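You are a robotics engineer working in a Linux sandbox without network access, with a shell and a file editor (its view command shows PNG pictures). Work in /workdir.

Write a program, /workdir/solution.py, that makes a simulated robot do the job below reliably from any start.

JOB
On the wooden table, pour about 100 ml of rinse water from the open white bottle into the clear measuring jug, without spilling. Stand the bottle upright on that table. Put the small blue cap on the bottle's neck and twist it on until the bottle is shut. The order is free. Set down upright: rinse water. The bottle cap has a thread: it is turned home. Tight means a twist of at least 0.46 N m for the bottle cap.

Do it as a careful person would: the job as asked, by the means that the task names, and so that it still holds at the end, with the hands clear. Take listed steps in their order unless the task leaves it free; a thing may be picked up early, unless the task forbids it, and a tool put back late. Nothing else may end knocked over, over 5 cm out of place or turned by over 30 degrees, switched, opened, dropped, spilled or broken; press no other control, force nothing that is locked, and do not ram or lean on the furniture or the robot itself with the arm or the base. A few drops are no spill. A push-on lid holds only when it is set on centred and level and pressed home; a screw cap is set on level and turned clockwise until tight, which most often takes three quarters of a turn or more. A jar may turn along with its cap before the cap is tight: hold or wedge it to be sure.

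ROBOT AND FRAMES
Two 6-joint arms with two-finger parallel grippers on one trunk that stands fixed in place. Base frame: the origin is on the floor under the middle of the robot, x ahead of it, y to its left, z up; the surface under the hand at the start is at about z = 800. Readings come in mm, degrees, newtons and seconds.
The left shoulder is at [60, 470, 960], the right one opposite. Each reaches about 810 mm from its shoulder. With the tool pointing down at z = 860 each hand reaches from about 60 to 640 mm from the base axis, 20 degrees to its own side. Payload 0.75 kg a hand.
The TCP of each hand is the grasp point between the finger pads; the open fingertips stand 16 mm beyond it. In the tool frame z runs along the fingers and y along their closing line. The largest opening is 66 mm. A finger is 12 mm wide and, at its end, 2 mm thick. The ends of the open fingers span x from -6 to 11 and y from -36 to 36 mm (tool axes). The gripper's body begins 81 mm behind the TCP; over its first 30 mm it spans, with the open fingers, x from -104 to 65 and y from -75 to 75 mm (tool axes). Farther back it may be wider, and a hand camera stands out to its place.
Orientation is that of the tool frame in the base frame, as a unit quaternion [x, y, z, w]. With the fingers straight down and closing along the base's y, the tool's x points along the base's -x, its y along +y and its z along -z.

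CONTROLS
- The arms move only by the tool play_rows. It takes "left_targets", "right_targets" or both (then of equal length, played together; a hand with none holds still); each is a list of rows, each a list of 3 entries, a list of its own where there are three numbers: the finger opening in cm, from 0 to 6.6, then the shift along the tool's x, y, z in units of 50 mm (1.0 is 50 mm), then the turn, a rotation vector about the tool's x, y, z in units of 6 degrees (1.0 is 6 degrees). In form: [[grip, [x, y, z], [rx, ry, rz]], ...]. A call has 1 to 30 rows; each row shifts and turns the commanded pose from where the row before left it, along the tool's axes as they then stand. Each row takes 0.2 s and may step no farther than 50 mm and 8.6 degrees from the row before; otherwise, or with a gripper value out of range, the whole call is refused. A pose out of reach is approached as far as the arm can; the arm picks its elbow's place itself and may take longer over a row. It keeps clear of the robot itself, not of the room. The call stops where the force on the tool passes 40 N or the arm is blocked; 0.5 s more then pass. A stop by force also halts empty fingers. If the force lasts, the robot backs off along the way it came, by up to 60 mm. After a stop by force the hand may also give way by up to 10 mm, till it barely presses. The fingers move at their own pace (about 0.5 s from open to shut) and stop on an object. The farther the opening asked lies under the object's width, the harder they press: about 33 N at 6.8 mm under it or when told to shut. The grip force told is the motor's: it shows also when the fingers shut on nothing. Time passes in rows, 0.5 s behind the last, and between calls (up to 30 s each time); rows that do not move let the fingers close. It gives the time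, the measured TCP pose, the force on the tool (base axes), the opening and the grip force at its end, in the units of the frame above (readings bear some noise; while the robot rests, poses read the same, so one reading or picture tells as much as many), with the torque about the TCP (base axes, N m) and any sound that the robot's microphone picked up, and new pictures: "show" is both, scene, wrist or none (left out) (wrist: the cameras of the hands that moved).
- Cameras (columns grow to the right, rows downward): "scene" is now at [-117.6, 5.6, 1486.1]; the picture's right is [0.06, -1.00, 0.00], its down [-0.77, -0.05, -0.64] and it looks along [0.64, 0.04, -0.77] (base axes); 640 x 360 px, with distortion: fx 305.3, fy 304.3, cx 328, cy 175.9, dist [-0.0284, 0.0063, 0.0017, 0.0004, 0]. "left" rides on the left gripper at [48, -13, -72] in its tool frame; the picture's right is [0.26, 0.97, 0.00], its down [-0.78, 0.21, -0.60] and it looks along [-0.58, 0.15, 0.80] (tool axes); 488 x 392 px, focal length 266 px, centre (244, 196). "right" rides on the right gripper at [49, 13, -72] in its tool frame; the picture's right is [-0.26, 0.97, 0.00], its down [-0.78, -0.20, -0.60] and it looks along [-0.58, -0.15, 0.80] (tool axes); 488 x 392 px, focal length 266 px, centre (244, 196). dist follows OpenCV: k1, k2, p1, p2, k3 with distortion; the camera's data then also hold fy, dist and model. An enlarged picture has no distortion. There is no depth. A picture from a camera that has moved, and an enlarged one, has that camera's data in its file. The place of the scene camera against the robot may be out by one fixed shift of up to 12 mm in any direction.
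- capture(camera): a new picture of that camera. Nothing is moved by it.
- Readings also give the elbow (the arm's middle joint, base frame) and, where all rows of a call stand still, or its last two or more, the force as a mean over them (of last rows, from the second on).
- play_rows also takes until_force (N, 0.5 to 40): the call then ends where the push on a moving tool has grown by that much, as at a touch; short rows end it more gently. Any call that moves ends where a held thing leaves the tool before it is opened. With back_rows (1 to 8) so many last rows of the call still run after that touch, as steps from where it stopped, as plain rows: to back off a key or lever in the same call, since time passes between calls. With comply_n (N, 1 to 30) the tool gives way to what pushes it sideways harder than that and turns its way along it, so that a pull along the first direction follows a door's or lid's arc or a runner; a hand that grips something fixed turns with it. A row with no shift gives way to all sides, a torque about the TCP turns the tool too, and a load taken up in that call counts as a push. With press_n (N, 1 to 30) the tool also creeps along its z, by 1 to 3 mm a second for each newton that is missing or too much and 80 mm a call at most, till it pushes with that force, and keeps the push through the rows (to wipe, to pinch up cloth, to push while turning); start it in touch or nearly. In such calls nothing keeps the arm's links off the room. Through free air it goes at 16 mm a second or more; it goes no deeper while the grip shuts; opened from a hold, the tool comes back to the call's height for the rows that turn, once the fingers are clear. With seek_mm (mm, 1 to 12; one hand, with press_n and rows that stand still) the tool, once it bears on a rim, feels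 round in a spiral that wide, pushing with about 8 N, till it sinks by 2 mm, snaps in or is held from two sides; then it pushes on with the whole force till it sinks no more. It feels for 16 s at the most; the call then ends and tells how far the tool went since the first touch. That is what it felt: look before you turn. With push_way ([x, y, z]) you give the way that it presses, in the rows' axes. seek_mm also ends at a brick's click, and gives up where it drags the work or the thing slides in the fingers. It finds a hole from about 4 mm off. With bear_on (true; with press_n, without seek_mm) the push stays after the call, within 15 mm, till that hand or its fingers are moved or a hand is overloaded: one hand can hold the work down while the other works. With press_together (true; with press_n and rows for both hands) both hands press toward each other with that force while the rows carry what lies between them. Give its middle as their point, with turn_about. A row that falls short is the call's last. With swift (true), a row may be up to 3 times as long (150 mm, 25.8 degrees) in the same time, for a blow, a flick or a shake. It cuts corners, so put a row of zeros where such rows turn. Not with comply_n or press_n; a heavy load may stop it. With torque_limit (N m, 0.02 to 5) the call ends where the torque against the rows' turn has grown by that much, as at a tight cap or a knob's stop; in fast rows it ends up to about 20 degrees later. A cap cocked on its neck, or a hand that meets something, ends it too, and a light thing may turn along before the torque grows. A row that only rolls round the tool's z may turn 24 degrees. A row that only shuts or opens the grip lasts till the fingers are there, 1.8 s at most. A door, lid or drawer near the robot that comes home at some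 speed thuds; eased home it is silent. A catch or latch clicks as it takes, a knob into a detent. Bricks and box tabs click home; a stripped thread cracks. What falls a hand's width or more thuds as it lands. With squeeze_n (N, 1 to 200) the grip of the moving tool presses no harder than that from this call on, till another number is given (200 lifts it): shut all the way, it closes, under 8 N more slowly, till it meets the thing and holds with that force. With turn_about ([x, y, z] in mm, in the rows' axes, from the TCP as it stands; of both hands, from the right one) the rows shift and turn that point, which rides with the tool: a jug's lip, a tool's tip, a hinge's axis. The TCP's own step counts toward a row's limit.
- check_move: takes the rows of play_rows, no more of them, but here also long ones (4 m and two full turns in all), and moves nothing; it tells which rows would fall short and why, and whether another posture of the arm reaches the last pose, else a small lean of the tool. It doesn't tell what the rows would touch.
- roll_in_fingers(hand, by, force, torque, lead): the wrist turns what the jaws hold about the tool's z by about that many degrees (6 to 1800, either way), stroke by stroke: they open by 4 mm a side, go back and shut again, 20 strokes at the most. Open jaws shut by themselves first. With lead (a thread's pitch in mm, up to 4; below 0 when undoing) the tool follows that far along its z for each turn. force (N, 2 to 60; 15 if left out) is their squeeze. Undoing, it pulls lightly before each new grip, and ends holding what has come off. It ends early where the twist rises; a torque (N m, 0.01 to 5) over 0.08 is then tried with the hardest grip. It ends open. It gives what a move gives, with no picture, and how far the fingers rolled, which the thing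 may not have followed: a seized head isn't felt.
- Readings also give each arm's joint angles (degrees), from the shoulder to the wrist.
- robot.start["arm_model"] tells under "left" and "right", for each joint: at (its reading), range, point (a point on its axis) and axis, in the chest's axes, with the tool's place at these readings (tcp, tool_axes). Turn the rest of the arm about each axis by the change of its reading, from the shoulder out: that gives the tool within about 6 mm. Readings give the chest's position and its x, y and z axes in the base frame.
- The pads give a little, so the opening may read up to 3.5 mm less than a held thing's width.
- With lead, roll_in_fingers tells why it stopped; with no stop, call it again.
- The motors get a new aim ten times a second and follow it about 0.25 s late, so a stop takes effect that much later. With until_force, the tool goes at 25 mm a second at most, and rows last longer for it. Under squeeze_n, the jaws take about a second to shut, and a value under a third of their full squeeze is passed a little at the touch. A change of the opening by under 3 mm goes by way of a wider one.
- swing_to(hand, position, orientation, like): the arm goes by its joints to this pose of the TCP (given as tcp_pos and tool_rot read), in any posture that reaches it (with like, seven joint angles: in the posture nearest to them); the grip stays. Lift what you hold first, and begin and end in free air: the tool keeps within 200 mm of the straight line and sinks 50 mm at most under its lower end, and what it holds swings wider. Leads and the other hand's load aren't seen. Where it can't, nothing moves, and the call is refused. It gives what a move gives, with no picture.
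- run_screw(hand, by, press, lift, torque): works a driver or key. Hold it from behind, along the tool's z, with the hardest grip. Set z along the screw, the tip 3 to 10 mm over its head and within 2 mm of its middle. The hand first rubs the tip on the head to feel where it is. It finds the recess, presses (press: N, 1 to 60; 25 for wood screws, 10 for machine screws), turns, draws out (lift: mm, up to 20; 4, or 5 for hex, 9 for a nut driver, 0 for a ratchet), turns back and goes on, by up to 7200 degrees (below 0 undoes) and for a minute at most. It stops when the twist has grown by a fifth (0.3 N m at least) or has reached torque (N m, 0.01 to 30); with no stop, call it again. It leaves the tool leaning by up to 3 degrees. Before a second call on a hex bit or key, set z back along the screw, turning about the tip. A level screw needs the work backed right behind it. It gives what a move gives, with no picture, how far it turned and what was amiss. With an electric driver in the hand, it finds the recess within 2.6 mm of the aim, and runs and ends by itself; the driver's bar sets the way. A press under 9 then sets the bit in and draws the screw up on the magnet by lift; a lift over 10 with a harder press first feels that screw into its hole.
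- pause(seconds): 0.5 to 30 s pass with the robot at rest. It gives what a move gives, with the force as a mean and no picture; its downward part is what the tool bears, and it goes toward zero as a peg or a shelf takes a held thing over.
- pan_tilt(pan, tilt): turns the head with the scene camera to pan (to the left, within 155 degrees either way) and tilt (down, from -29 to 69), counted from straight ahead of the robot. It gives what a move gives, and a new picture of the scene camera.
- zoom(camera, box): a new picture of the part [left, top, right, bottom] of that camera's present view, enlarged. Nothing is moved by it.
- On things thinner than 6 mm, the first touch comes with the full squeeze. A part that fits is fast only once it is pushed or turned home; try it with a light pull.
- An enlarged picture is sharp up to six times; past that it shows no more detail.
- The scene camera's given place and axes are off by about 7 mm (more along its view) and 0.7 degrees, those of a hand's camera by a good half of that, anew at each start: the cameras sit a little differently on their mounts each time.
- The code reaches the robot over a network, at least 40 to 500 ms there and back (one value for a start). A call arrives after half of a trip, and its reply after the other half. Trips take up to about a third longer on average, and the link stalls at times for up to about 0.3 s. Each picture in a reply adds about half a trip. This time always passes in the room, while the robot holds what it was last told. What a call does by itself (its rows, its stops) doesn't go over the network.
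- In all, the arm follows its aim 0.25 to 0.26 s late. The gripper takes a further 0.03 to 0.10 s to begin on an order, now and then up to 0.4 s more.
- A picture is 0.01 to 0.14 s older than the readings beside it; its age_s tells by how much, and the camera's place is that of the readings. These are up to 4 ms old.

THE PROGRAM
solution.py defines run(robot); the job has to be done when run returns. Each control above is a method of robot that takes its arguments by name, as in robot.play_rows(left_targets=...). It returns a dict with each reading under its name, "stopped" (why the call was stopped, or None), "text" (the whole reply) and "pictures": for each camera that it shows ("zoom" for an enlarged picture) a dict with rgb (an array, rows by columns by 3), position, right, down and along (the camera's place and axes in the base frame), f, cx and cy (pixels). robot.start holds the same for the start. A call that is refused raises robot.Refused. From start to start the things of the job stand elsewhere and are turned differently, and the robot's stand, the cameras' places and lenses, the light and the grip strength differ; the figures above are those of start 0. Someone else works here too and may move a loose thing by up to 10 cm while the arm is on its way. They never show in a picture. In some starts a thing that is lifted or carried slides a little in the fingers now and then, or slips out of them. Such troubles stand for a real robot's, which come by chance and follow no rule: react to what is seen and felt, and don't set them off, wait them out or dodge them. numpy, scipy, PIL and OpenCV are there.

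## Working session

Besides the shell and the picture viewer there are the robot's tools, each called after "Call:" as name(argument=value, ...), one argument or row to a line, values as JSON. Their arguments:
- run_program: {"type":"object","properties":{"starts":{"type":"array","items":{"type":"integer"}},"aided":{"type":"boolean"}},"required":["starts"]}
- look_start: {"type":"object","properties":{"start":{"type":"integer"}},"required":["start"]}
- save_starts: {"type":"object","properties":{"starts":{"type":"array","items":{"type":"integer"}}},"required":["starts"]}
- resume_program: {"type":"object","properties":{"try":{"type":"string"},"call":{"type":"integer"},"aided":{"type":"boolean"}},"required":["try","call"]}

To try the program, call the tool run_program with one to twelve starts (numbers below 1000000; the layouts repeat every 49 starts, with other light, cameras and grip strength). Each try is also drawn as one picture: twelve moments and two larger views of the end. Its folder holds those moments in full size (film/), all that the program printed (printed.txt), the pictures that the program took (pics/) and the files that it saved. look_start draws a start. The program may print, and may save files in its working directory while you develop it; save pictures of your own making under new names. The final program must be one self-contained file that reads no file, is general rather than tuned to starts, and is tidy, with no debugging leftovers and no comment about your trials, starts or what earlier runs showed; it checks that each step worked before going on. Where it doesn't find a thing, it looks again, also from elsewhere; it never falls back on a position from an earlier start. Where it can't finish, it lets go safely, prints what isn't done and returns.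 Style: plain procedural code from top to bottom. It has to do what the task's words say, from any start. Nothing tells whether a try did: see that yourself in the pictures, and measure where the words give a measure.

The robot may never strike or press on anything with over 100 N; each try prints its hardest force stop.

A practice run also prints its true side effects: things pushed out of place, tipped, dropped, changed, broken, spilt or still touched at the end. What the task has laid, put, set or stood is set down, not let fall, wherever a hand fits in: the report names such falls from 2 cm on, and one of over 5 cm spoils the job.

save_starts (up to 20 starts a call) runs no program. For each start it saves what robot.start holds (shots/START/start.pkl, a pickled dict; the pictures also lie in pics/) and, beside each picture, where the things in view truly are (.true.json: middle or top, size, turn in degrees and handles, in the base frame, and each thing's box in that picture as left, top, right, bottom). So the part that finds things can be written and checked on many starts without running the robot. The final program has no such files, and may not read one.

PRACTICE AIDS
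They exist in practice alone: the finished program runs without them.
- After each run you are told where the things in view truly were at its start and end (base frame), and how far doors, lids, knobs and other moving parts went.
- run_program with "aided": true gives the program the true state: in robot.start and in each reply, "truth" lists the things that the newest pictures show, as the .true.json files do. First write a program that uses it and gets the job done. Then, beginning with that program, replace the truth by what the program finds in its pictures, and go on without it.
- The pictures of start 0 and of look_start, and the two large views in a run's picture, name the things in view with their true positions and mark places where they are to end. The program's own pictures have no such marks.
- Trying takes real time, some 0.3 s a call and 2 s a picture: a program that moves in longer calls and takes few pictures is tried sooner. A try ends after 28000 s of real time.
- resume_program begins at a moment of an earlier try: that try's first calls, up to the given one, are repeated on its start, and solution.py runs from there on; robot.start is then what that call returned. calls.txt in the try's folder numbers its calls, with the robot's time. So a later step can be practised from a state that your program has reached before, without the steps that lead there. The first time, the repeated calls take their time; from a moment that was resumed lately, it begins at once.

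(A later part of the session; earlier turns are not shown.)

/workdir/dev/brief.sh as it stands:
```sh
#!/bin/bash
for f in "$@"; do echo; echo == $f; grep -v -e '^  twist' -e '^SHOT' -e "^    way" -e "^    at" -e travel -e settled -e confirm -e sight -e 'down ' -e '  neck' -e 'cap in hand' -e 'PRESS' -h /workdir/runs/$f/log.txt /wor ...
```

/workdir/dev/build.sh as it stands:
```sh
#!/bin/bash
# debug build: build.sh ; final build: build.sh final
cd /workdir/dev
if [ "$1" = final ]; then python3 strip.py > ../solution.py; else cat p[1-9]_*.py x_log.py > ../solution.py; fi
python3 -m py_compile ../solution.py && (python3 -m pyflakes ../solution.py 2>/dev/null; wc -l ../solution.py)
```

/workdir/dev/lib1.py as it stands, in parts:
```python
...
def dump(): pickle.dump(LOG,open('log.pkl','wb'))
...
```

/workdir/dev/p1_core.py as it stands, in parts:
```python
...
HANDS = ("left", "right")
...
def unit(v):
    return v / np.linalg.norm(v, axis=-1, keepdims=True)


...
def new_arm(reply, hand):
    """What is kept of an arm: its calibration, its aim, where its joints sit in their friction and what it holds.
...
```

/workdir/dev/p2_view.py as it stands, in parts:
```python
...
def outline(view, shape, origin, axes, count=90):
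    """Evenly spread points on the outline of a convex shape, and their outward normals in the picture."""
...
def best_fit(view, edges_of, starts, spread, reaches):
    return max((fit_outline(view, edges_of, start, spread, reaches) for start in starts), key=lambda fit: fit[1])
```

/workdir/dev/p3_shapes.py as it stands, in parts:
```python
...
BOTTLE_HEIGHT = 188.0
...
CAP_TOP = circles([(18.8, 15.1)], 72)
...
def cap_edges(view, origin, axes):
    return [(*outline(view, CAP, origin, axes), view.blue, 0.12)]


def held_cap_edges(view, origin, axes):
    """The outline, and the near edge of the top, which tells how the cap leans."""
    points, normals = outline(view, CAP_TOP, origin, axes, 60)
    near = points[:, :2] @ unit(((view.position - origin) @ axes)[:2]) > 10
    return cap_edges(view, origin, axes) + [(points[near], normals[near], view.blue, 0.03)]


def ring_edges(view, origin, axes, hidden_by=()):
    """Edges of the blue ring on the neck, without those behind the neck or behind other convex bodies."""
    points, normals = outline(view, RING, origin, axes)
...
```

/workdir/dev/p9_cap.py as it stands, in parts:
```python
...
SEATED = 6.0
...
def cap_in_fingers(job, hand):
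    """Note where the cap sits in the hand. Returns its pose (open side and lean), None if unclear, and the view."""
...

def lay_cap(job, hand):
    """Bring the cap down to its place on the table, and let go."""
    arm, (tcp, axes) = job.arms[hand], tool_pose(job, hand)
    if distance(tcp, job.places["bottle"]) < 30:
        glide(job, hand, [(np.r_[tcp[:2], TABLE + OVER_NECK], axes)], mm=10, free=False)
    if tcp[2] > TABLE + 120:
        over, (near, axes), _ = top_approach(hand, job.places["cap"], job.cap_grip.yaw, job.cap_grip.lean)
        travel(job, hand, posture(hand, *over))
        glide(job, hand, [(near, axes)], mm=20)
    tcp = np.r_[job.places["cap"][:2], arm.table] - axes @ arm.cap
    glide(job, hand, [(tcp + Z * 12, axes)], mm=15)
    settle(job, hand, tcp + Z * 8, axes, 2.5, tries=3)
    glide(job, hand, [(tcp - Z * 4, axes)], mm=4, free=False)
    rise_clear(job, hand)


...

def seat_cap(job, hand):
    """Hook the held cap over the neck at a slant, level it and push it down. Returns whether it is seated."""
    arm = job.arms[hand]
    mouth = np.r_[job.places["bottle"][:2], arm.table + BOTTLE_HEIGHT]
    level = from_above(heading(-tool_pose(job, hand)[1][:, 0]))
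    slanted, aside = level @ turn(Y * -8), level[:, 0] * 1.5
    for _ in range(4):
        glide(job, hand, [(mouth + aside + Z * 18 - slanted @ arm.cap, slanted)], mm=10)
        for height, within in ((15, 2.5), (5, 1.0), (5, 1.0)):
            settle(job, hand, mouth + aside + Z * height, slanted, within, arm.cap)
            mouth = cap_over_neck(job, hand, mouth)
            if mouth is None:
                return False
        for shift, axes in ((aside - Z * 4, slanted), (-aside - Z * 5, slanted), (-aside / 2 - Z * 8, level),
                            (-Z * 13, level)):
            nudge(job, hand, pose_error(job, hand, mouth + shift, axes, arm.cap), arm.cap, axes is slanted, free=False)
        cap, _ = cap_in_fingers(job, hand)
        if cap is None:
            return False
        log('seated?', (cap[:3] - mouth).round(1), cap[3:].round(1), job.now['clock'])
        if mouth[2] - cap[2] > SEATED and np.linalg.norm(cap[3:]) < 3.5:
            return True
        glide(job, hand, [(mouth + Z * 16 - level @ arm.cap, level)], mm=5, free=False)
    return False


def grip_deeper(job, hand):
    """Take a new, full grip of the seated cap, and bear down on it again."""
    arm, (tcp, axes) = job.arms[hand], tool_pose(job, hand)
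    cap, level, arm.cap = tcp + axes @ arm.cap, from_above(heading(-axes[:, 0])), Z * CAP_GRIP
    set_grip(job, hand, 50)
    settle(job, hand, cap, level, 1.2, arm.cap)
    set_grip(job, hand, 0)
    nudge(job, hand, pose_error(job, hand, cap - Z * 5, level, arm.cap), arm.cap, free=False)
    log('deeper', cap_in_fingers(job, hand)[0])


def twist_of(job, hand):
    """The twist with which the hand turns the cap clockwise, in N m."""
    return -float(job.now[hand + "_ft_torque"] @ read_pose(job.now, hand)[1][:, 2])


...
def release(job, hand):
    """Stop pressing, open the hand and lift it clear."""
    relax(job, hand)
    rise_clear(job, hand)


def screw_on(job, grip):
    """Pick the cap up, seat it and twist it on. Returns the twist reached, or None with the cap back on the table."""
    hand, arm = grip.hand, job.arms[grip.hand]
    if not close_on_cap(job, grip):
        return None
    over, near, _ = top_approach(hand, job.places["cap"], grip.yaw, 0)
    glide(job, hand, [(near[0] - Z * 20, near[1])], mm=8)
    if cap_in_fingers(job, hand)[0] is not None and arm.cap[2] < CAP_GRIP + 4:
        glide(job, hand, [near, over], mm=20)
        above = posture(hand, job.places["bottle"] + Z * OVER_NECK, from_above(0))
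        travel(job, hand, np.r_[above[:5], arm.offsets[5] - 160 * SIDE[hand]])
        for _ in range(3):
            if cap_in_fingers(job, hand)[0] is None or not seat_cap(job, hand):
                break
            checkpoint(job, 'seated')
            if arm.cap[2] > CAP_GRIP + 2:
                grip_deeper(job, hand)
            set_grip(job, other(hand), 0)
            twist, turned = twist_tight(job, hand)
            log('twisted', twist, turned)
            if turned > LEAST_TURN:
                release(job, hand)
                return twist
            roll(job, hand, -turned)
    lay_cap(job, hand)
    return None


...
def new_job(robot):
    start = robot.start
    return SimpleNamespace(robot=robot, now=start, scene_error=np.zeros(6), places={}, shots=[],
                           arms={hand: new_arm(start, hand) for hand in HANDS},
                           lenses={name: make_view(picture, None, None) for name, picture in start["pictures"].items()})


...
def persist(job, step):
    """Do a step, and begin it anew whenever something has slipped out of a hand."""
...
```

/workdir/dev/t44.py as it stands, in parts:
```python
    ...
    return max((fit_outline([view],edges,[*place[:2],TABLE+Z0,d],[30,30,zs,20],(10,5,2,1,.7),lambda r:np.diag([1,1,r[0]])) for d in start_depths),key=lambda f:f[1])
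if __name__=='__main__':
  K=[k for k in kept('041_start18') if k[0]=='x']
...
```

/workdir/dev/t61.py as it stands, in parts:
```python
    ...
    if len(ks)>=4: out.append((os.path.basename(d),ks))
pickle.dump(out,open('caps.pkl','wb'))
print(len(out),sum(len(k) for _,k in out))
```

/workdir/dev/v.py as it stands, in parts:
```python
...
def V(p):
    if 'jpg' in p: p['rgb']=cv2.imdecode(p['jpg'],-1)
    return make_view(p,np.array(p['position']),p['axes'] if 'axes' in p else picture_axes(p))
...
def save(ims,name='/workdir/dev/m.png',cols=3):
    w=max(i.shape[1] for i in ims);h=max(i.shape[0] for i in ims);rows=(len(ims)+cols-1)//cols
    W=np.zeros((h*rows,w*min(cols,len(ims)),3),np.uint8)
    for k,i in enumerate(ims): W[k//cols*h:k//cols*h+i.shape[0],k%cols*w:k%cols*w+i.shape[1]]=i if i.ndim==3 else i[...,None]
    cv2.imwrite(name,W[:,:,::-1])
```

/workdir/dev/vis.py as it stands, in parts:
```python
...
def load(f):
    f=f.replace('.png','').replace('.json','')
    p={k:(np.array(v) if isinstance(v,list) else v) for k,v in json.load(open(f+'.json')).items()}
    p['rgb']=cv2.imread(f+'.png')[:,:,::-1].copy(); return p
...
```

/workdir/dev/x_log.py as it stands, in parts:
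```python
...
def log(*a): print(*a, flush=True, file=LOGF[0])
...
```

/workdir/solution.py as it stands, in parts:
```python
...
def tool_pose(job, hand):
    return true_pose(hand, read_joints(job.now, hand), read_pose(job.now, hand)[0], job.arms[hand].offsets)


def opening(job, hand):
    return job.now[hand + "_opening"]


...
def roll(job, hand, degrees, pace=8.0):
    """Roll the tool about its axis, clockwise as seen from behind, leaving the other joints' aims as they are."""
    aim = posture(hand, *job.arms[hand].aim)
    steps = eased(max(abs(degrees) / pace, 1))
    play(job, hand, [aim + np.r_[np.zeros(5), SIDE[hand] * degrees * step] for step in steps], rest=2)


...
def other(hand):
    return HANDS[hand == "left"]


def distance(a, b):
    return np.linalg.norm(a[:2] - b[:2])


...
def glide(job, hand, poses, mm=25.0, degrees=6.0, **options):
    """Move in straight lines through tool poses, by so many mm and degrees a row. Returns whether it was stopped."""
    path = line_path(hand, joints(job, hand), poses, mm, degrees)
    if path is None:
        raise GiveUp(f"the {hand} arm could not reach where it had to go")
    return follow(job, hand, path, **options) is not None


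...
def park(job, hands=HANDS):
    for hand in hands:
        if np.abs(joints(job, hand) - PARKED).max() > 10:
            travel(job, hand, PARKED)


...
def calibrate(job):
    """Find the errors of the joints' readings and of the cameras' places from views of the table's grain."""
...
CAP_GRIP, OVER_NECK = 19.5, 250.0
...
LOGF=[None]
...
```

```bash
cd /workdir/dev; cat > t62.py <<'EOF'
from v import *
import v
runs=pickle.load(open('caps.pkl','rb'))
st=pickle.load(open('/workdir/shots/0/start.pkl','rb'))
arms={h:new_arm(st,h) for h in HANDS}
def edges_old(view,origin,axes): return held_cap_edges(view,origin,axes)
def mk(size_mm,op):
    def e(view,origin,axes):
        key='c%s%s'%(size_mm,op)
        if not hasattr(view,key):
            size=int(size_mm*view.focal[0]/np.linalg.norm(view.position-origin))|1
            if op=='close': im=cv2.morphologyEx(view.blue,cv2.MORPH_CLOSE,cv2.getStructuringElement(cv2.MORPH_ELLIPSE,(size,size)))
            if op=='diff': im=(view.soft[...,2]-view.soft[...,0])/255
            if op=='diffn': im=np.log(np.maximum(view.soft[...,2]-view.soft[...,0],0)+10)/4
            setattr(view,key,im)
        points, normals = outline(view, CAP_TOP, origin, axes, 60)
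        near = points[:, :2] @ unit(((view.position - origin) @ axes)[:2]) > 10
        return cap_edges(view, origin, axes) + [(points[near], normals[near], getattr(view,key), 0.03)]
    return e
if __name__=='__main__':
    ims=[]
    sel=sys.argv[1:]
    for name,ks in runs:
        if not any(s in name for s in sel): continue
        _,hand,p,pose,share=ks[-1] if '83' not in name else ks[-2]
        view=V(p)
        size=int(2.0*view.focal[0]/np.linalg.norm(view.position-pose[:3]))|1
        cl=cv2.morphologyEx(view.blue,cv2.MORPH_CLOSE,cv2.getStructuringElement(cv2.MORPH_ELLIPSE,(size,size)))
        g=lambda a,lo,hi: np.clip((a-lo)/(hi-lo)*255,0,255).astype(np.uint8)
        ims+= [view.rgb[40:360,80:410],g(view.blue,0.1,0.7)[40:360,80:410],g(cl,0.1,.7)[40:360,80:410],g(np.log(np.maximum(view.soft[...,2]-view.soft[...,0],0)+10),2.5,5.2)[40:360,80:410]]
    save(ims,cols=4)
EOF
python3 t62.py 060_start83 058_start52 060_start84 058_start48
```

```text
(no output)
```

View /workdir/dev/m.png

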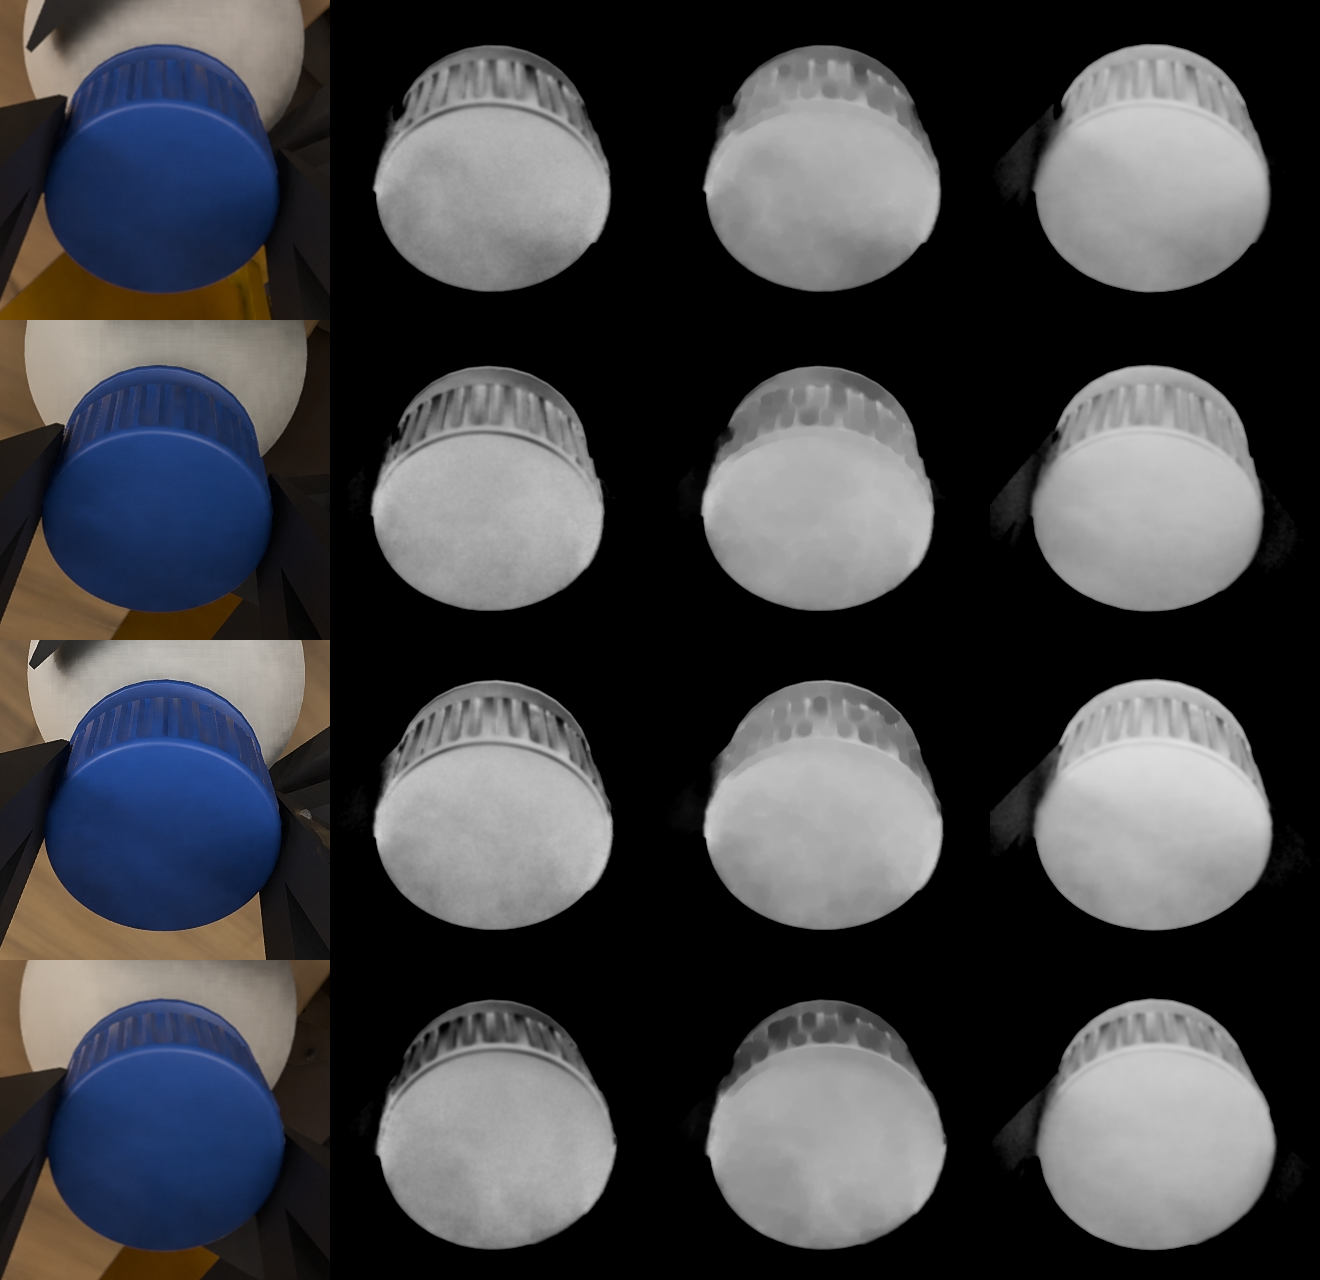

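```bash
cd /workdir/dev; cat > t63.py <<'EOF'
from t62 import *
var=sys.argv[1]
E={'old':edges_old,'close':mk(2.0,'close'),'diffn':mk(0,'diffn')}[var]
res=[]
for name,ks in runs:
    prev=None; row=[]
    for _,hand,p,pose0,share0 in ks:
        view=V(p); arm=arms[hand]
        axes=view.axes@arm.eye_axes.T; tcp=view.position-axes@arm.eye
        if prev is None or np.linalg.norm(axes.T@(pose0[:3]-tcp)-prev)>7: prev=axes.T@(pose0[:3]-tcp)
        guess=tcp+axes@prev
        lean=np.degrees([axes[1,2],-axes[0,2]])
        starts=[np.r_[guess+axes[:,2]*slide,lean+axes[:2,1]*pivot] for slide in (0,7) for pivot in (0,-7,7)]
        pose,share=best_fit(view,E,starts,[5,5,5,8,8],(5,2,.7,.5))
        prev=axes.T@(pose[:3]-tcp)
        row.append(np.r_[prev,axes[:2,:2].T@(pose[3:]-lean),share,pose[2]])
    res.append((name,np.array(row)))
pickle.dump(res,open('caps_%s.pkl'%var,'wb'))
EOF
export OMP_NUM_THREADS=1; time (python3 t63.py old & python3 t63.py diffn; wait); time python3 t63.py close
cat > t64.py <<'EOF'
import pickle,sys,numpy as np
np.set_printoptions(precision=1,suppress=True,linewidth=200)
for var in sys.argv[1:]:
    res=pickle.load(open('caps_%s.pkl'%var,'rb'))
    air=[];seat=[];sh=[]
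    for name,r in res:
        a=r[r[:,6]>987]; s=r[(r[:,6]<987)&(r[:,6]>960)]
        if len(a)<2: continue
        m=np.median(a[:,:5],0)
        air+=list(a[:,4]-m[4]); seat+=list(s[:,4]-m[4]); sh+=list(a[:,5])
        res_m=m
    air=np.abs(air);seat=np.abs(seat)
    print(var,'air',len(air),np.percentile(air,[50,90,97,100]),(air>2).sum(),'seat',len(seat),np.percentile(seat,[50,90,97,100]),(seat>2).sum(),(seat>6).sum(),'share',np.percentile(sh,[0,5,50]).round(2)*100, 'median pivot',np.percentile([np.median(r[:,4]) for _,r in res],[0,10,50,90,100]))
EOF
python3 t64.py old diffn close
```

```text
Still running in the background as job /tmp/bash_jobs.1000/5f00969e7578 (pid 8073).
real	7m39.711s
user	14m40.687s
sys	0m1.194s
```

```bash
cd /workdir; grep -c STOPPED runs/0[4-6]*/log.txt | grep -v ":0$"; grep -h -B1 STOPPED runs/05[3-9]*/log.txt | cut -c1-200 | head -60
```

```text
runs/046_start4/log.txt:1
runs/047_start21/log.txt:1
runs/047_start28/log.txt:1
runs/047_start30/log.txt:3
runs/052_start16/log.txt:1
runs/052_start8/log.txt:2
runs/054_start30/log.txt:1
runs/055_start30/log.txt:6
runs/055_start39/log.txt:1
runs/055_start45/log.txt:2
runs/057_start55/log.txt:4
runs/058_start78/log.txt:1
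runs/059_start64/log.txt:3
runs/059_start66/log.txt:2
runs/059_start72/log.txt:2
runs/060_start76/log.txt:3
runs/060_start77/log.txt:3
runs/060_start83/log.txt:9
  draw back 0.32 0.7613169307194042
STOPPED right stopped in row 12 (right hand): the held thing left the tool; the commanded pose is now th 464.3 [-1.3, -0.1, 0.8] [ 19.9  49.9  54.   87.3  84.1 124.7]
--
  in hand right 0.93 [ 0.5 -0.3  0.1  0.  -0.5] slide 3.5 opening 30.3 229.5
STOPPED right stopped in row 3 (right hand): the force on the tool passed its limit at 40 N (the reading 231.3 [-16.1, -13.1, -0.3] [ 36.5  42.6  79.9 122.4  43.7  44.2]
--
  in hand right 1.0 [ 0.5 -0.2 -0.1  0.1 -0.6] slide 3.6 opening 30.3 231.3
STOPPED right stopped in row 4 (right hand): the force on the tool passed its limit at 40 N (the reading 233.2 [-12.1, -9.0, 0.9] [ 36.1  42.4  80.8 123.   44.6  43.9]
--
  in hand right 1.0 [ 0.5 -0.2 -0.1  0.1 -0.6] slide 3.7 opening 30.3 233.2
STOPPED right stopped in row 4 (right hand): the force on the tool passed its limit at 40 N (the reading 235.2 [-16.6, -13.2, 0.7] [ 35.6  41.6  82.3 123.3  45.5  43.3]
--
  confirm jug left 0.89 [ 691.2 -130.7  800. ]
STOPPED right stopped in row 5 (right hand): the force on the tool passed its limit at 40 N (the reading 244.6 [1.1, -0.6, -0.3] [ 34.7  41.1  82.1 122.   46.   50.4]
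--
DROPPED 317.6
STOPPED right stopped in row 2 (right hand): the held thing left the tool; the commanded pose is now the 318.6 [3.5, 0.0, -0.6] [ 29.9  35.   90.7 119.7  52.3  43.9]
--
  travel left [ 43.  33.  43.  -0. 104. 159.] [10]
STOPPED left stopped in row 24 (left hand): the held thing left the tool; the commanded pose is now the 509.3 [-1.6, 1.0, -1.5] [ 44.2  33.3  42.4  -4.2 104.8 160.2]
--
  in hand right 0.97 [ 0.   0.2 -0.1 -0.1 -0. ] slide -0.3 opening 29.9 153.1
STOPPED right stopped in row 3 (right hand): the held thing left the tool; the commanded pose is now the 155.3 [-0.8, -3.5, 1.2] [ 73.5  40.2  80.  -99.4  80.8 -60.1]
--
  in hand right 0.93 [-0.3  1.2 -1.7 -0.   0.2] slide 0.7 opening 30.2 212.3
STOPPED right stopped in row 6 (right hand): the held thing left the tool; the commanded pose is now the 215.0 [-0.6, -0.6, -1.6] [  59.4   38.4   83.6 -121.6   49.   -47.1]
--
  in hand right 0.97 [-0.2  0.4 -0.1 -0.   0.2] slide 0.5 opening 30.4 254.3
STOPPED right stopped in row 7 (right hand): the held thing left the tool; the commanded pose is now the 256.6 [-8.7, -13.6, 1.9] [  58.9   29.4   98.3 -127.9   52.2  -37.9]
--
  settled left 2 [ -0.3   1.2 -11.2   1.7   0.7  -0.2] [-0.45  2.4   0.78 -2.5  -1.71 -0.43]
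STOPPED left stopped in row 6 (left hand): the force on the tool passed its limit at 40 N (the readings 262.2 [-4.4, 1.5, -0.1] [23.8 33.2 96.3 87.5 92.7 50.3]
  down 6 19.4
STOPPED left stopped in row 7 (left hand): the force on the tool passed its limit at 40 N (the readings 264.5 [-4.7, 2.1, 0.4] [23.7 33.2 96.4 87.8 92.6 49.6]
  down 11 19.2
STOPPED left stopped in row 7 (left hand): the force on the tool passed its limit at 40 N (the readings 266.7 [-4.9, 1.0, -0.4] [23.7 33.2 96.6 88.2 92.4 48.8]
  down 16 19.2
STOPPED left stopped in row 7 (left hand): the force on the tool passed its limit at 40 N (the readings 268.8 [-5.0, 1.9, -0.9] [23.6 33.3 96.6 88.3 92.4 48.3]
--
  in hand left 1.0 [ 0.3  0.4 -0.   0.  -0.3] slide 0.3 opening 30.4 181.9
STOPPED left stopped in row 10 (left hand): the held thing left the tool; the commanded pose is now the 185.2 [-12.5, 8.7, 2.1] [ 28.2  29.2  98.3 109.7  68.5  48.8]
--
DROPPED 175.8
STOPPED left stopped in row 1 (left hand): the held thing left the tool; the commanded pose is now the  176.6 [0.7, 0.1, 0.2] [  60.7   28.7  102.6 -128.4   57.5  -37.4]
--
  in hand left 0.67 [  0.1   2.3 -27.1   0.   -0.1] slide 27.7 opening 30.3 289.9
STOPPED left stopped in row 2 (left hand): the held thing left the tool; the commanded pose is now the  291.0 [-1.0, 1.2, 0.0] [  57.    27.4  104.1 -140.7   51.7  -29.6]
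--
  swung [-0.2 -1.2 -6. ] [0.6, -2.4, -14.0]
STOPPED left stopped in row 10 (left hand): the held thing left the tool; the commanded pose is now the 346.2 [6.9, -17.3, -3.5] [  69.8   36.2   79.8 -111.4   56.5 -126.3]
--
  confirm jug scene 0.9 [ 404.9 -180.2  800. ]
STOPPED right stopped in row 12 (right hand): the held thing left the tool; the commanded pose is now th 281.1 [-3.2, -11.5, 2.1] [  71.6   22.5  105.3 -110.3   69.6  -13.5]
--
DROPPED 438.7
STOPPED left stopped in row 2 (left hand): the held thing left the tool; the commanded pose is now the  439.8 [2.0, -1.1, 0.9] [31.4 39.3 80.9 89.2 90.5 61.6]
--
DROPPED 164.8
STOPPED left stopped in row 1 (left hand): the held thing left the tool; the commanded pose is now the  165.6 [-1.4, 1.1, 0.2] [ 20.5  38.6  82.5 111.2  58.6  50.1]
--
```

```bash
cat /tmp/bash_jobs.1000/5f00969e7578/stdout; cd /workdir; dev/brief.sh 060_start76 060_start77 | cut -c1-260; grep -n -B12 -A14 "stopped in row 10 (left hand): the held" runs/059_start*/log.txt | grep -v "way" | cut -c1-220 | tail -32
```

```text
old air 377 [0.2 1.  4.6 6.6] 34 seat 137 [ 0.6  2.7 10.9 16.8] 18 9 share [53. 63. 77.] median pivot [-3.3 -1.2 -0.7 -0.1  4.9]
diffn air 377 [0.2 0.5 0.8 4.8] 5 seat 137 [0.5 1.2 1.7 4.4] 4 0 share [63. 70. 78.] median pivot [-3.6 -1.  -0.6 -0.1  0.6]
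close air 377 [0.2 0.5 0.7 4.7] 5 seat 137 [ 0.5  1.3  2.1 10.1] 6 3 share [62. 70. 78.] median pivot [-3.6 -1.1 -0.6 -0.1  0.4]

== 060_start76

calibrated 0.15 [-0.49 0.54 0.15 5.93 2.62 2.11] [-0.04 0.24 -0.41 1.79 -1.74 -1.73] [ 0.01 0.4 -0.46 -2. 1.28 -4.23]
CHECKPOINT calibrated call 56 clock 137.0 cpu 27 wall 169
pour plan (ease=0.98, hand='right', grip=(ease=1.0, place=([ 440.99, -132.06, 800. ]), yaw=61.57), end=(place=([ 479.16, -172.28, 800. ]), yaw=61.59, sense=-1, watcher='left', , ease=0.98)) 137.0
gripped right 30.0 29.7 158.9 [1.1|30.0] c0 [1.4|30.0] c0 [1.4|30.0]
STOPPED right stopped in row 7 (right hand): the held thing left the tool; the commanded pose is now the 168.5 [2.5, -0.5, 1.5] [ 20.7 18. 121.3 134.2 60.2 33.2]
DROPPED 168.5
pour plan (ease=0.97, hand='right', grip=(ease=1.0, place=([ 478.47, -169.92, 800. ]), yaw=55.64), end=(place=([ 479.16, -172.28, 800. ]), yaw=61.59, sense=-1, watcher='left', , ease=0.98)) 181.1
gripped right 30.1 29.8 201.1 [-0.5|30.1] c0 [-0.4|30.1] c0 [30.6|30.6]
STOPPED right stopped in row 2 (right hand): the held thing left the tool; the commanded pose is now the 208.5 [0.9, 1.0, -1.4] [ 23.7 16. 124.4 143.2 56.6 27.2]
DROPPED 208.5
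pour plan (ease=0.98, hand='right', grip=(ease=1.0, place=([ 477.15, -172.03, 800. ]), yaw=65.53), end=(place=([ 479.16, -172.28, 800. ]), yaw=61.59, sense=-1, watcher='left', , ease=0.98)) 221.3
gripped right 29.9 30.2 241.3 [0.9|29.9] c0 [1.1|29.9] c0 [1.2|29.9] c1 [1.2|30.1] [1.2|29.6] SW SW [10.8|28.3]
 draw back 1.0 1.0 SW SW [14.7|28.6]
pour plan (ease=0.90, hand='right', grip=(ease=0.86, place=([ 494.97, -159.45, 800. ]), yaw=55.52), end=(place=([ 478.44, -171.70, 800. ]), yaw=61.68, sense=-1, watcher='left', , ease=0.98)) 293.6
gripped right 30.3 30.0 312.7 [-0.6|30.3] c0 [-0.2|30.3]
DROPPED 319.4
STOPPED right stopped in row 2 (right hand): the held thing left the tool; the commanded pose is now the 320.3 [0.7, -0.2, -2.6] [ 24.6 18.5 120.2 144.2 54.7 27.6]
pour plan (ease=0.90, hand='right', grip=(ease=0.86, place=([ 494.79, -159.66, 800. ]), yaw=55.51), end=(place=([ 478.44, -171.70, 800. ]), yaw=61.68, sense=-1, watcher='left', , ease=0.98)) 332.3
gripped right 30.2 29.3 350.4 [0.4|30.2] c0 [0.8|30.2] c0 [0.8|30.2] c1 [0.9|30.2] [0.9|30.2] SW SW [6.4|29.2]
 draw back 1.0 1.0 SW SW [6.6|29.5]
pour plan (ease=0.97, hand='right', grip=(ease=1.0, place=([ 484.50, -171.14, 800. ]), yaw=55.14), end=(place=([ 477.76, -170.73, 800. ]), yaw=61.81, sense=-1, watcher='left', , ease=0.98)) 401.8
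gripped right 29.9 30.1 417.9 [0.2|29.9] c0 [0.6|29.9] c0 [0.6|29.9] c1 [0.6|29.9] [0.6|29.9] SW SW [1.5|30.2]
 tilted 81.5 82.06 [-35.3 19.7 238.7] 30.2 30.2 445.8 L=27.7 L=27.2 [1.7|30.2]
 tilted 85.86 86.21 [-34.1 20. 238.8] 30.2 29.6 459.9 L=95.0 L=94.5
 draw back 1.0 1.0 SW SW
stand (ease=0.95, hand='right', grip=(ease=1.0, place=([ 477.76, -170.73, 800. ]), yaw=61.81), end=(ease=0.99, place=([322.73, 80. , 800. ]), yaw=84.46)) c0 [1.8|29.6] c1 [1.8|29.6] c2 [1.8|29.6] c3 [1.8|29.5]
CHECKPOINT poured call 311 clock 506.3 cpu 58 wall 925
cap plan (ease=1, hold=(ease=1.0, place=([332.36, 83.22, 800. ]), yaw=23.78), grip=(ease=0.91, hand='left', yaw=119.47, lean=0)) 512.8
holding right 54.8 8.4 -0.4
holding right 54.7 8.5 -0.3 538.0
cap gripped 36.0 558.9
seated? [ 0.3 -1.2 -7.1] [-0.5 -0.5] 582.4
CHECKPOINT seated call 366 clock 582.4 cpu 64 wall 1013
twisted 0.78 262.0
final 0.67 [-1. -0.1 -0.6] [ 0.9 -4.7]
Done: about 95 ml are poured, the bottle stands upright and its cap is tight.
cpu 65 wall 1078 calls 404
== 060_start77

calibrated 0.19 [-0.44 -0.33 -0.31 -3.35 -2.33 -0.68] [-0.01 0.34 -0.35 -0.06 2.34 -1.6 ] [ 0.28 0.09 -0.04 -0.87 1.99 4.5 ]
CHECKPOINT calibrated call 57 clock 137.1 cpu 25 wall 158
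move 0.0 (ease=0.69, hand='left', grip=(ease=1.0, place=([628.21, 171.86, 800. ]), yaw=-57.68), end=(ease=0.69, place=([557.25, 80. , 800. ]), yaw=-58.10))
gripped left 30.2 32.8 161.4 [-0.3|30.2] c0 [0.2|30.2]
DROPPED 166.2
STOPPED left stopped in row 2 (left hand): the held thing left the tool; the commanded pose is now the 167.1 [-1.0, -0.3, 0.7] [ 15.8 36.4 87. 122.9 50.1 45.8]
move 0.0 (ease=0.69, hand='left', grip=(ease=1.0, place=([629.99, 169.24, 800. ]), yaw=-67.81), end=(ease=0.69, place=([557.25, 80. , 800. ]), yaw=-68.10))
gripped left 30.3 33.0 199.7 [0.9|30.3] c0 [0.9|30.3] c0 [0.9|30.3] c1 [1.0|30.3] c2 [1.2|30.3]
pour plan (ease=0.46, hand='right', grip=(ease=0.51, place=([556.66 , 79.61, 800. ]), yaw=67.89), end=(place=([ 586.79, -137.59, 800. ]), yaw=60.90, sense=-1, watcher='left', , ease=0.66)) 228.8
gripped right 30.2 33.1 254.2 [-0.2|30.2] c0d [1.1|30.1] c1d [4.3|30.3] c2 [4.4|30.2] c2 [4.3|30.2] c3 [5.8|29.8] [5.8|29.8] [5.9|29.8]
pour plan (ease=0.62, hand='right', grip=(ease=0.89, place=([ 595.86, -110.54, 800. ]), yaw=53.85), end=(place=([ 586.68, -137.60, 800. ]), yaw=60.90, sense=-1, watcher='left', , ease=0.66)) 297.7
gripped right 29.9 32.6 321.1 [0.3|29.9] c0 [1.2|30.1] c0 [1.3|30.1]
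DROPPED 329.8
STOPPED right stopped in row 1 (right hand): the held thing left the tool; the commanded pose is now the 330.6 [-2.2, -0.5, -0.8] [ 20.1 33.1 92.8 126.7 51.7 36.2]
pour plan (ease=0.65, hand='right', grip=(ease=1.0, place=([ 585.16, -115.53, 800. ]), yaw=64.01), end=(place=([ 586.66, -137.43, 800. ]), yaw=60.92, sense=-1, watcher='left', , ease=0.66)) 342.2
gripped right 30.2 32.7 359.8 [0.2|30.2] c0 [0.8|29.8] c0 [0.8|29.8]
STOPPED right stopped in row 3 (right hand): the held thing left the tool; the commanded pose is now the 368.9 [-1.5, -1.5, -0.3] [ 20. 33.3 92.5 126.2 51.4 36. ]
DROPPED 368.9
pour plan (ease=0.65, hand='right', grip=(ease=1.0, place=([ 585.26, -120.13, 800. ]), yaw=63.66), end=(place=([ 586.77 , -137.43, 800. ]), yaw=60.91, sense=-1, watcher='left', , ease=0.65)) 381.6
gripped right 30.1 32.7 399.1 [-0.3|30.1] c0 [1.0|30.0] c0 [1.1|30.0] c1 [1.1|30.0] [1.2|30.0] SW SW [1.9|30.1]
 tilted 81.5 81.87 [-31.3 16.7 236.5] 30.1 30.1 428.8 L=25.8 L=24.5 [2.2|30.1]
 tilted 85.67 85.98 [-32.9 17. 234.9] 30.1 30.1 442.7 L=94.2 L=94.1
 draw back 0.44 0.90 SW
stand (ease=0.84, hand='right', grip=(ease=1.0, place=([ 586.77 , -137.43, 800. ]), yaw=60.91), end=(ease=0.89, place=([357.25, 120. , 800. ]), yaw=93.26)) c0 [8.5|29.1]
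CHECKPOINT poured call 298 clock 484.4 cpu 56 wall 887
move 0.0 (ease=0.84, hand='right', grip=(ease=1.0, place=([ 596.30, -134.55, 800. ]), yaw=2.02), end=(ease=0.89, place=([357.25, 120. , 800. ]), yaw=33.26))
gripped right 30.2 32.8 519.9 [-0.1|30.2] c0 [0.3|30.2] c0 [4.3|29.4] c1 [4.3|29.4] c2 [4.2|29.4] c3 [4.2|29.4] c4 [4.3|29.4]
cap plan (ease=1, hold=(ease=0.93, place=([361.69, 119.44, 800. ]), yaw=32.89), grip=(ease=0.78, hand='left', yaw=64.31, lean=0)) 560.4
holding right 56.4 7.4 -0.2
holding right 56.3 7.1 -0.1 592.1
cap gripped 35.8 606.5
seated? [ 0.1 -0.6 -8.3] [0.5 0.9] 629.3
CHECKPOINT seated call 405 clock 629.3 cpu 74 wall 1073
twisted 0.85 277.0
final 0.69 [-0.9 -0.4 -1.6] [ 0.8 -6.1]
Done: about 94 ml are poured, the bottle stands upright and its cap is tight.
cpu 75 wall 1141 calls 446
runs/059_start64/log.txt-208-  in hand left 1.0 [ 0.1  0.9  1.  -0.1 -0.1] slide -1.0 opening 30.5 328.3
runs/059_start64/log.txt-209-  confirm jug scene 0.85 [ 395.  -118.6  800. ]
runs/059_start64/log.txt-210-  carried 0 True [  0.1   0.1 -16.5]
runs/059_start64/log.txt-211-  in hand left 1.0 [-0.   0.9 -0.2  0.   0.1] slide -0.8 opening 30.5 330.7
runs/059_start64/log.txt-212-  carried 0 True [-1.8 -1.3  2.9]
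runs/059_start64/log.txt-213-  in hand left 1.0 [-0.   0.9 -0.  -0.   0. ] slide -0.8 opening 30.5 332.8
runs/059_start64/log.txt-214-  carried 1 True [-0.5  2.2  4.7]
runs/059_start64/log.txt-215-  in hand left 1.0 [ 0.   0.8 -0.   0.   0. ] slide -0.8 opening 30.5 334.3
runs/059_start64/log.txt-216-  travel right [-13.  -8. 114.  53.  88.  72.] [10]
runs/059_start64/log.txt-217-  in hand left 1.0 [-0.1  0.9  0.1  0.   0.1] slide -0.9 opening 30.5 339.5
runs/059_start64/log.txt-218-  confirm jug scene 0.86 [ 394.9 -118.6  800. ]
runs/059_start64/log.txt-219-  swung [-0.2 -1.2 -6. ] [0.6, -2.4, -14.0]
runs/059_start64/log.txt:220:STOPPED left stopped in row 10 (left hand): the held thing left the tool; the commanded pose is now the 346.2 [6.9, -17.3, -3.5] [  69.8   36.2   79.8 -111.4   56.5 -126.3]
runs/059_start64/log.txt-221-DROPPED 346.2
runs/059_start64/log.txt-222-  travel right [  0. -12.  80.   0. 100.   0.] [10]
runs/059_start64/log.txt-223-  travel left [  0. -12.  80.   0. 100.   0.] [10]
runs/059_start64/log.txt-224-  confirm bottle scene 0.96 [461.   53.8 800. ]
runs/059_start64/log.txt-225-  confirm jug scene 0.85 [ 395.  -118.6  800. ]
```

```bash
cd /workdir/dev; cat ex.sh e28.py; sed -n 60,140p mock.py
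```

```text
#!/bin/bash
cd /workdir/dev; f=$1; shift; cat p[1-9]_*.py x_log.py $f > ../solution.py; echo "$@" >> ../solution.py; python3 -m py_compile ../solution.py


import inspect
def experiment(robot):
    LOGF[0]=open('log.txt','w')
    up=[5,7,9][int(abs(robot.start['left_tcp_pos'][0])*10)%3]; print('up',up)
    src=open(__file__).read() if '__file__' in globals() else ''
    job=new_job(robot); park(job); calibrate(job)
    real_settle=settle; real_close=close_on_cap
    def close(job,grip):
        ok=real_close(job,grip)
        if ok and grip.lean==0:
            h=grip.hand; tcp,axes=tool_pose(job,h); set_grip(job,h,50); real_settle(job,h,tcp+Z*up,axes,0.8); set_grip(job,h,0); log('regripped high',tool_pose(job,h)[0]-tcp,opening(job,h))
            SKIP[0]=True
        return ok
    real_in=cap_in_fingers; SKIP=[False]
    def inf(job,hand):
        if SKIP[0]:
            SKIP[0]=False; return np.zeros(5),None
        return real_in(job,hand)
    globals().update(close_on_cap=close,cap_in_fingers=inf)
    persist(job,shut_bottle); print('shut')
                            new=s.pose[name][0]+toward(s.rng.uniform(0,360))*s.rng.uniform(40,100)
                            if cv2.pointPolygonTest(s.table[:,:2].astype(np.float32),tuple(new[:2]),True)>50 and all(distance(new,o[0])>(140 if 'jug' in (k,name) else 70) for k,o in s.pose.items() if k!=name): break
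                        s.pose[name][0]=new; s.moved=True; s.notes.append('moved %s %s'%(name,new.round()))
                balls=arm_balls(h,q,s.open[h])
                s.mingap=min(s.mingap,(gap_between(balls,arm_balls(other(h),s.q[other(h)],s.open[other(h)])),'arms'),(gap_to_posts(balls,posts_but({'jug':s.pose['jug'][0]},'')),'jug'))
                if distance(p,s.pose['bottle'][0])>30 and not (s.held[h] and s.held[h][0]=='bottle'): s.mingap=min(s.mingap,(gap_to_posts(balls,posts_but({'bottle':s.pose['bottle'][0]},'')),'bottle'))
        s.t+=.7
        return s.reply()
    def pause(s,seconds): s.t+=seconds; return s.reply()
def patch(w):
    def calibrate(job):
        p=w.start['pictures']['scene']; job.scene_pose=np.array(p['position']),picture_axes(p); job.table=w.table
    def confirm(job,camera,thing,place):
        ok=distance(place,w.pose[thing][0])<14
        if ok: job.places[thing]=np.r_[w.pose[thing][0][:2],800.]
        return ok
    def search(job,camera,thing,view): return confirm(job,camera,thing,w.pose[thing][0])
    def sight(job,hand,thing,guess,d): return w.pose[thing][0].copy() if np.linalg.norm(guess-w.pose[thing][0])<15 else None
    def slide_in_fingers(job,hand):
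        arm=job.arms[hand]; arm.mouth=w.held[hand][1] if w.held[hand] else -3*X
        return HELD_MOUTH[0]-arm.mouth[0]
    def cap_in_fingers(job,hand):
        if not w.held[hand]: return None,None
        job.arms[hand].cap=w.held[hand][1]; return np.r_[w.pose['cap'][0],0,0],None
    def cap_over_neck(job,hand,mouth): return None if cap_in_fingers(job,hand)[0] is None else w.pose['bottle'][0].copy()
    def measure_shot(job,camera): job.shots[-1].ml=w.ml; return True
    def cap_is_on(job): return True
    def table_tiles(job): return [None]
    def look(job,name): return None
    def checkpoint(job,name): pass
    G.update({k:f for k,f in locals().items() if k!='w'})
trouble=int(sys.argv[1])
for n in map(int,sys.argv[2:]):
    try: w=World(n,trouble)
    except KeyError: continue
    w.seed=n; patch(w); t0=time.process_time(); out=io.StringIO()
    try:
        with contextlib.redirect_stdout(out): G['main'](w)
    except Exception: print(out.getvalue()[-1500:]); traceback.print_exc()
    open(f'/tmp/mock{n}.txt','w').write(out.getvalue()); L=out.getvalue().split('\n')
    print(n,L[-2][:60],'| t',round(w.t),'calls',w.calls,'cpu',round(time.process_time()-t0),'gap',round(w.mingap[0]),w.mingap[1],'grips',sum(l.startswith('gripped') for l in L),sum(l.startswith('cap gripped') for l in L),w.notes[:5],flush=True)
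```

```bash
cd /workdir/dev; python3 - <<'EOF'
def sub(f, a, b):
    s=open(f).read(); assert s.count(a)==1,(f,a,s.count(a)); open(f,'w').write(s.replace(a,b))
sub('p3_shapes.py','''    """The outline, and the near edge of the top, which tells how the cap leans."""
    points, normals = outline(view, CAP_TOP, origin, axes, 60)
    near = points[:, :2] @ unit(((view.position - origin) @ axes)[:2]) > 10
    return cap_edges(view, origin, axes) + [(points[near], normals[near], view.blue, 0.03)]''','''    """The outline, and the near edge of the top, which tells how the cap leans.

    That edge is sought in the plain excess of blue over red, which the white glint beside it does not change.
    """
    points, normals = outline(view, CAP_TOP, origin, axes, 60)
    near = points[:, :2] @ unit(((view.position - origin) @ axes)[:2]) > 10
    excess = np.log(np.maximum(view.soft[..., 2] - view.soft[..., 0], 0) + 10)
    return cap_edges(view, origin, axes) + [(points[near], normals[near], excess, 0.12)]''')
sub('p9_cap.py','''def lay_cap(job, hand):
    """Bring the cap down to its place on the table, and let go."""
    arm, (tcp, axes) = job.arms[hand], tool_pose(job, hand)
    if distance(tcp, job.places["bottle"]) < 30:
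        glide(''','''def lift_off(job, hand):
    """Lift the held cap off the neck. False, with the hand down again, if the thread has caught it.

    The bottle then comes up with the cap, and spreads or lifts the fingers that hold its shoulder.
    """
    arm, holder, (tcp, axes) = job.arms[hand], other(hand), tool_pose(job, hand)
    width, height = opening(job, holder), tool_pose(job, holder)[0][2]
    for level in np.arange(tcp[2] + 5, arm.table + BOTTLE_HEIGHT + arm.cap[2] + 18, 5):
        stopped = glide(job, hand, [(np.r_[tcp[:2], level], axes)], mm=5, free=False)
        log('  lift', round(level - tcp[2]), round(tool_pose(job, hand)[0][2] - tcp[2], 1), round(opening(job, holder) - width, 1), round(tool_pose(job, holder)[0][2] - height, 1), job.now[hand + '_contact_force'], job.now[holder + '_contact_force'])
        if stopped or opening(job, holder) > width + 2 or tool_pose(job, holder)[0][2] > height + 3:
            glide(job, hand, [(tcp - Z * 4, axes)], mm=5, free=False)
            return False
    return True


def lay_cap(job, hand):
    """Bring the cap down to its place on the table and let go, or leave it on the neck if it is caught there."""
    arm, (tcp, axes) = job.arms[hand], tool_pose(job, hand)
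    if distance(tcp, job.places["bottle"]) < 30:
        if not lift_off(job, hand):
            return release(job, hand)
        glide(''')
sub('p9_cap.py','''        cap, _ = cap_in_fingers(job, hand)
        if cap is None:
            return False
        log('seated?', (cap[:3] - mouth).round(1), cap[3:].round(1), job.now['clock'])
        if mouth[2] - cap[2] > SEATED and np.linalg.norm(cap[3:]) < 3.5:
            return True
        glide(job, hand, [(mouth + Z * 16 - level @ arm.cap, level)], mm=5, free=False)
    return False
''','''        cap, _ = cap_in_fingers(job, hand)
        log('seated?', None if cap is None else ((cap[:3] - mouth).round(1), cap[3:].round(1)), job.now['clock'])
        seated = cap is not None and mouth[2] - cap[2] > SEATED and np.linalg.norm(cap[3:]) < 8
        if seated and (arm.cap[2] > CAP_GRIP + 2 or np.linalg.norm(cap[3:]) > 3):
            grip_anew(job, hand)
        if seated or not lift_off(job, hand):
            return True
    return False
''')
s=open('p9_cap.py').read()
i=s.index('def grip_deeper'); j=s.index('def twist_of')
blk=s[i:j]; s=s[:i]+s[j:]
blk=blk.replace('grip_deeper','grip_anew').replace('"""Take a new, full grip of the seated cap, and bear down on it again."""','"""Let the cap settle on the neck, take a full and level grip of it, and bear down on it again."""')
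k=s.index('def seat_cap'); s=s[:k]+blk+s[k:]
open('p9_cap.py','w').write(s)
sub('p9_cap.py','''            if arm.cap[2] > CAP_GRIP + 2:
                grip_deeper(job, hand)
''','')
sub('p9_cap.py','''            roll(job, hand, -turned)
''','''            roll(job, hand, -turned)
            if not lift_off(job, hand):
                break
''')
EOF
cat > e29.py <<'EOF'


def experiment(robot):
    LOGF[0]=open('log.txt','w')
    k=int(abs(robot.start['left_tcp_pos'][0])*10+abs(robot.start['right_tcp_pos'][1])*10)
    job=new_job(robot); park(job); calibrate(job)
    real_seat=seat_cap; real_anew=grip_anew
    def seat(job,hand):
        for angle in (0,3,10,30,80):
            if not real_seat(job,hand): return False
            if angle: roll(job,hand,angle)
            log('TEST lift after turning',angle)
            ok=lift_off(job,hand); log('TEST lifted',ok)
            if not ok:
                if k%2: real_anew(job,hand)
                return True
            if angle: roll(job,hand,-angle)
            if cap_in_fingers(job,hand)[0] is None: return False
        return real_seat(job,hand)
    globals().update(seat_cap=seat)
    persist(job,shut_bottle); print('shut')
EOF
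./ex.sh e29.py ""
```

```text
(no output)
```

Call:
run_program(
  starts=[83,84,75,86,52,56],
  aided=true,
)

```text
start 83: the program ran to its end; ended at 333 s after 193 calls; force stops 0; side effects: none; picture: runs/061_start83/film.png
truly, at the start (base frame, mm): rinse water bottle middle [639.0, 313.0, 894.0], turned 39.0 degrees; measuring jug middle [698.0, 129.0, 872.0], turned -53.0 degrees; ring stand top [850.0, 250.0, 800.0], turned -90.0 degrees; bottle cap middle [420.0, 380.0, 808.0], turned -90.0 degrees
truly, at the end (base frame, mm): rinse water bottle middle [432.0, 166.0, 894.0], turned 36.0 degrees; measuring jug middle [698.0, 129.0, 872.0], turned -53.0 degrees; ring stand top [850.0, 250.0, 800.0], turned -90.0 degrees; bottle cap middle [432.0, 166.0, 984.0], turned -7.0 degrees
shut
cpu 35 wall 336 calls 193

start 84: the program ran to its end; ended at 638 s after 392 calls; force stops 0; side effects: none; picture: runs/061_start84/film.png
truly, at the start (base frame, mm): rinse water bottle middle [612.0, -24.0, 894.0], turned -115.0 degrees; measuring jug middle [452.0, -266.0, 872.0], turned 14.0 degrees; ring stand top [900.0, 50.0, 800.0], turned -90.0 degrees; bottle cap middle [470.0, 180.0, 808.0], turned -90.0 degrees
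truly, at the end (base frame, mm): rinse water bottle middle [356.0, 134.0, 894.0], turned -113.0 degrees; measuring jug middle [452.0, -266.0, 872.0], turned 14.0 degrees; ring stand top [900.0, 50.0, 800.0], turned -90.0 degrees; bottle cap middle [356.0, 134.0, 984.0], turned 56.0 degrees
shut
cpu 69 wall 645 calls 392

start 75: the program ran to its end; ended at 330 s after 206 calls; force stops 0; side effects: none; picture: runs/061_start75/film.png
truly, at the start (base frame, mm): rinse water bottle middle [365.0, 137.0, 894.0], turned 49.0 degrees; measuring jug middle [424.0, -151.0, 872.0], turned -24.0 degrees; ring stand top [900.0, 50.0, 800.0], turned -90.0 degrees; bottle cap middle [470.0, 180.0, 808.0], turned -90.0 degrees
truly, at the end (base frame, mm): rinse water bottle middle [362.0, 141.0, 894.0], turned 45.0 degrees; measuring jug middle [424.0, -151.0, 872.0], turned -24.0 degrees; ring stand top [900.0, 50.0, 800.0], turned -90.0 degrees; bottle cap middle [362.0, 141.0, 984.0], turned 53.0 degrees
shut
cpu 40 wall 352 calls 206

start 86: the program ran to its end; ended at 378 s after 222 calls; force stops 0; side effects: none; picture: runs/061_start86/film.png
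truly, at the start (base frame, mm): rinse water bottle middle [543.0, 112.0, 894.0], turned 122.0 degrees; measuring jug middle [563.0, -188.0, 872.0], turned 11.0 degrees; ring stand top [850.0, 50.0, 800.0], turned -90.0 degrees; bottle cap middle [420.0, 180.0, 808.0], turned -90.0 degrees
truly, at the end (base frame, mm): rinse water bottle middle [316.0, 127.0, 894.0], turned 125.0 degrees; measuring jug middle [563.0, -188.0, 872.0], turned 11.0 degrees; ring stand top [850.0, 50.0, 800.0], turned -90.0 degrees; bottle cap middle [316.0, 127.0, 984.0], turned 49.0 degrees
shut
cpu 46 wall 392 calls 222

start 52: the program ran to its end; ended at 538 s after 297 calls; force stops 0; side effects: none; picture: runs/061_start52/film.png
truly, at the start (base frame, mm): rinse water bottle middle [418.0, -10.0, 894.0], turned 25.0 degrees; measuring jug middle [433.0, -254.0, 872.0], turned 154.0 degrees; ring stand top [900.0, 50.0, 800.0], turned -90.0 degrees; bottle cap middle [470.0, 180.0, 808.0], turned -90.0 degrees
truly, at the end (base frame, mm): rinse water bottle middle [325.0, 94.0, 894.0], turned 29.0 degrees; measuring jug middle [433.0, -254.0, 872.0], turned 154.0 degrees; ring stand top [900.0, 50.0, 800.0], turned -90.0 degrees; bottle cap middle [325.0, 94.0, 984.0], turned 1.0 degrees
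shut
cpu 56 wall 536 calls 297

start 56: the program ran to its end; ended at 355 s after 227 calls; force stops 0; side effects: none; picture: runs/061_start56/film.png
truly, at the start (base frame, mm): rinse water bottle middle [581.0, 84.0, 894.0], turned -117.0 degrees; measuring jug middle [610.0, -126.0, 872.0], turned -81.0 degrees; ring stand top [1000.0, 100.0, 800.0], turned -90.0 degrees; bottle cap middle [570.0, 230.0, 808.0], turned -90.0 degrees
truly, at the end (base frame, mm): rinse water bottle middle [417.0, 163.0, 894.0], turned -123.0 degrees; measuring jug middle [610.0, -126.0, 872.0], turned -81.0 degrees; ring stand top [1000.0, 100.0, 800.0], turned -90.0 degrees; bottle cap middle [417.0, 163.0, 984.0], turned 0.0 degrees
shut
cpu 42 wall 363 calls 227
```

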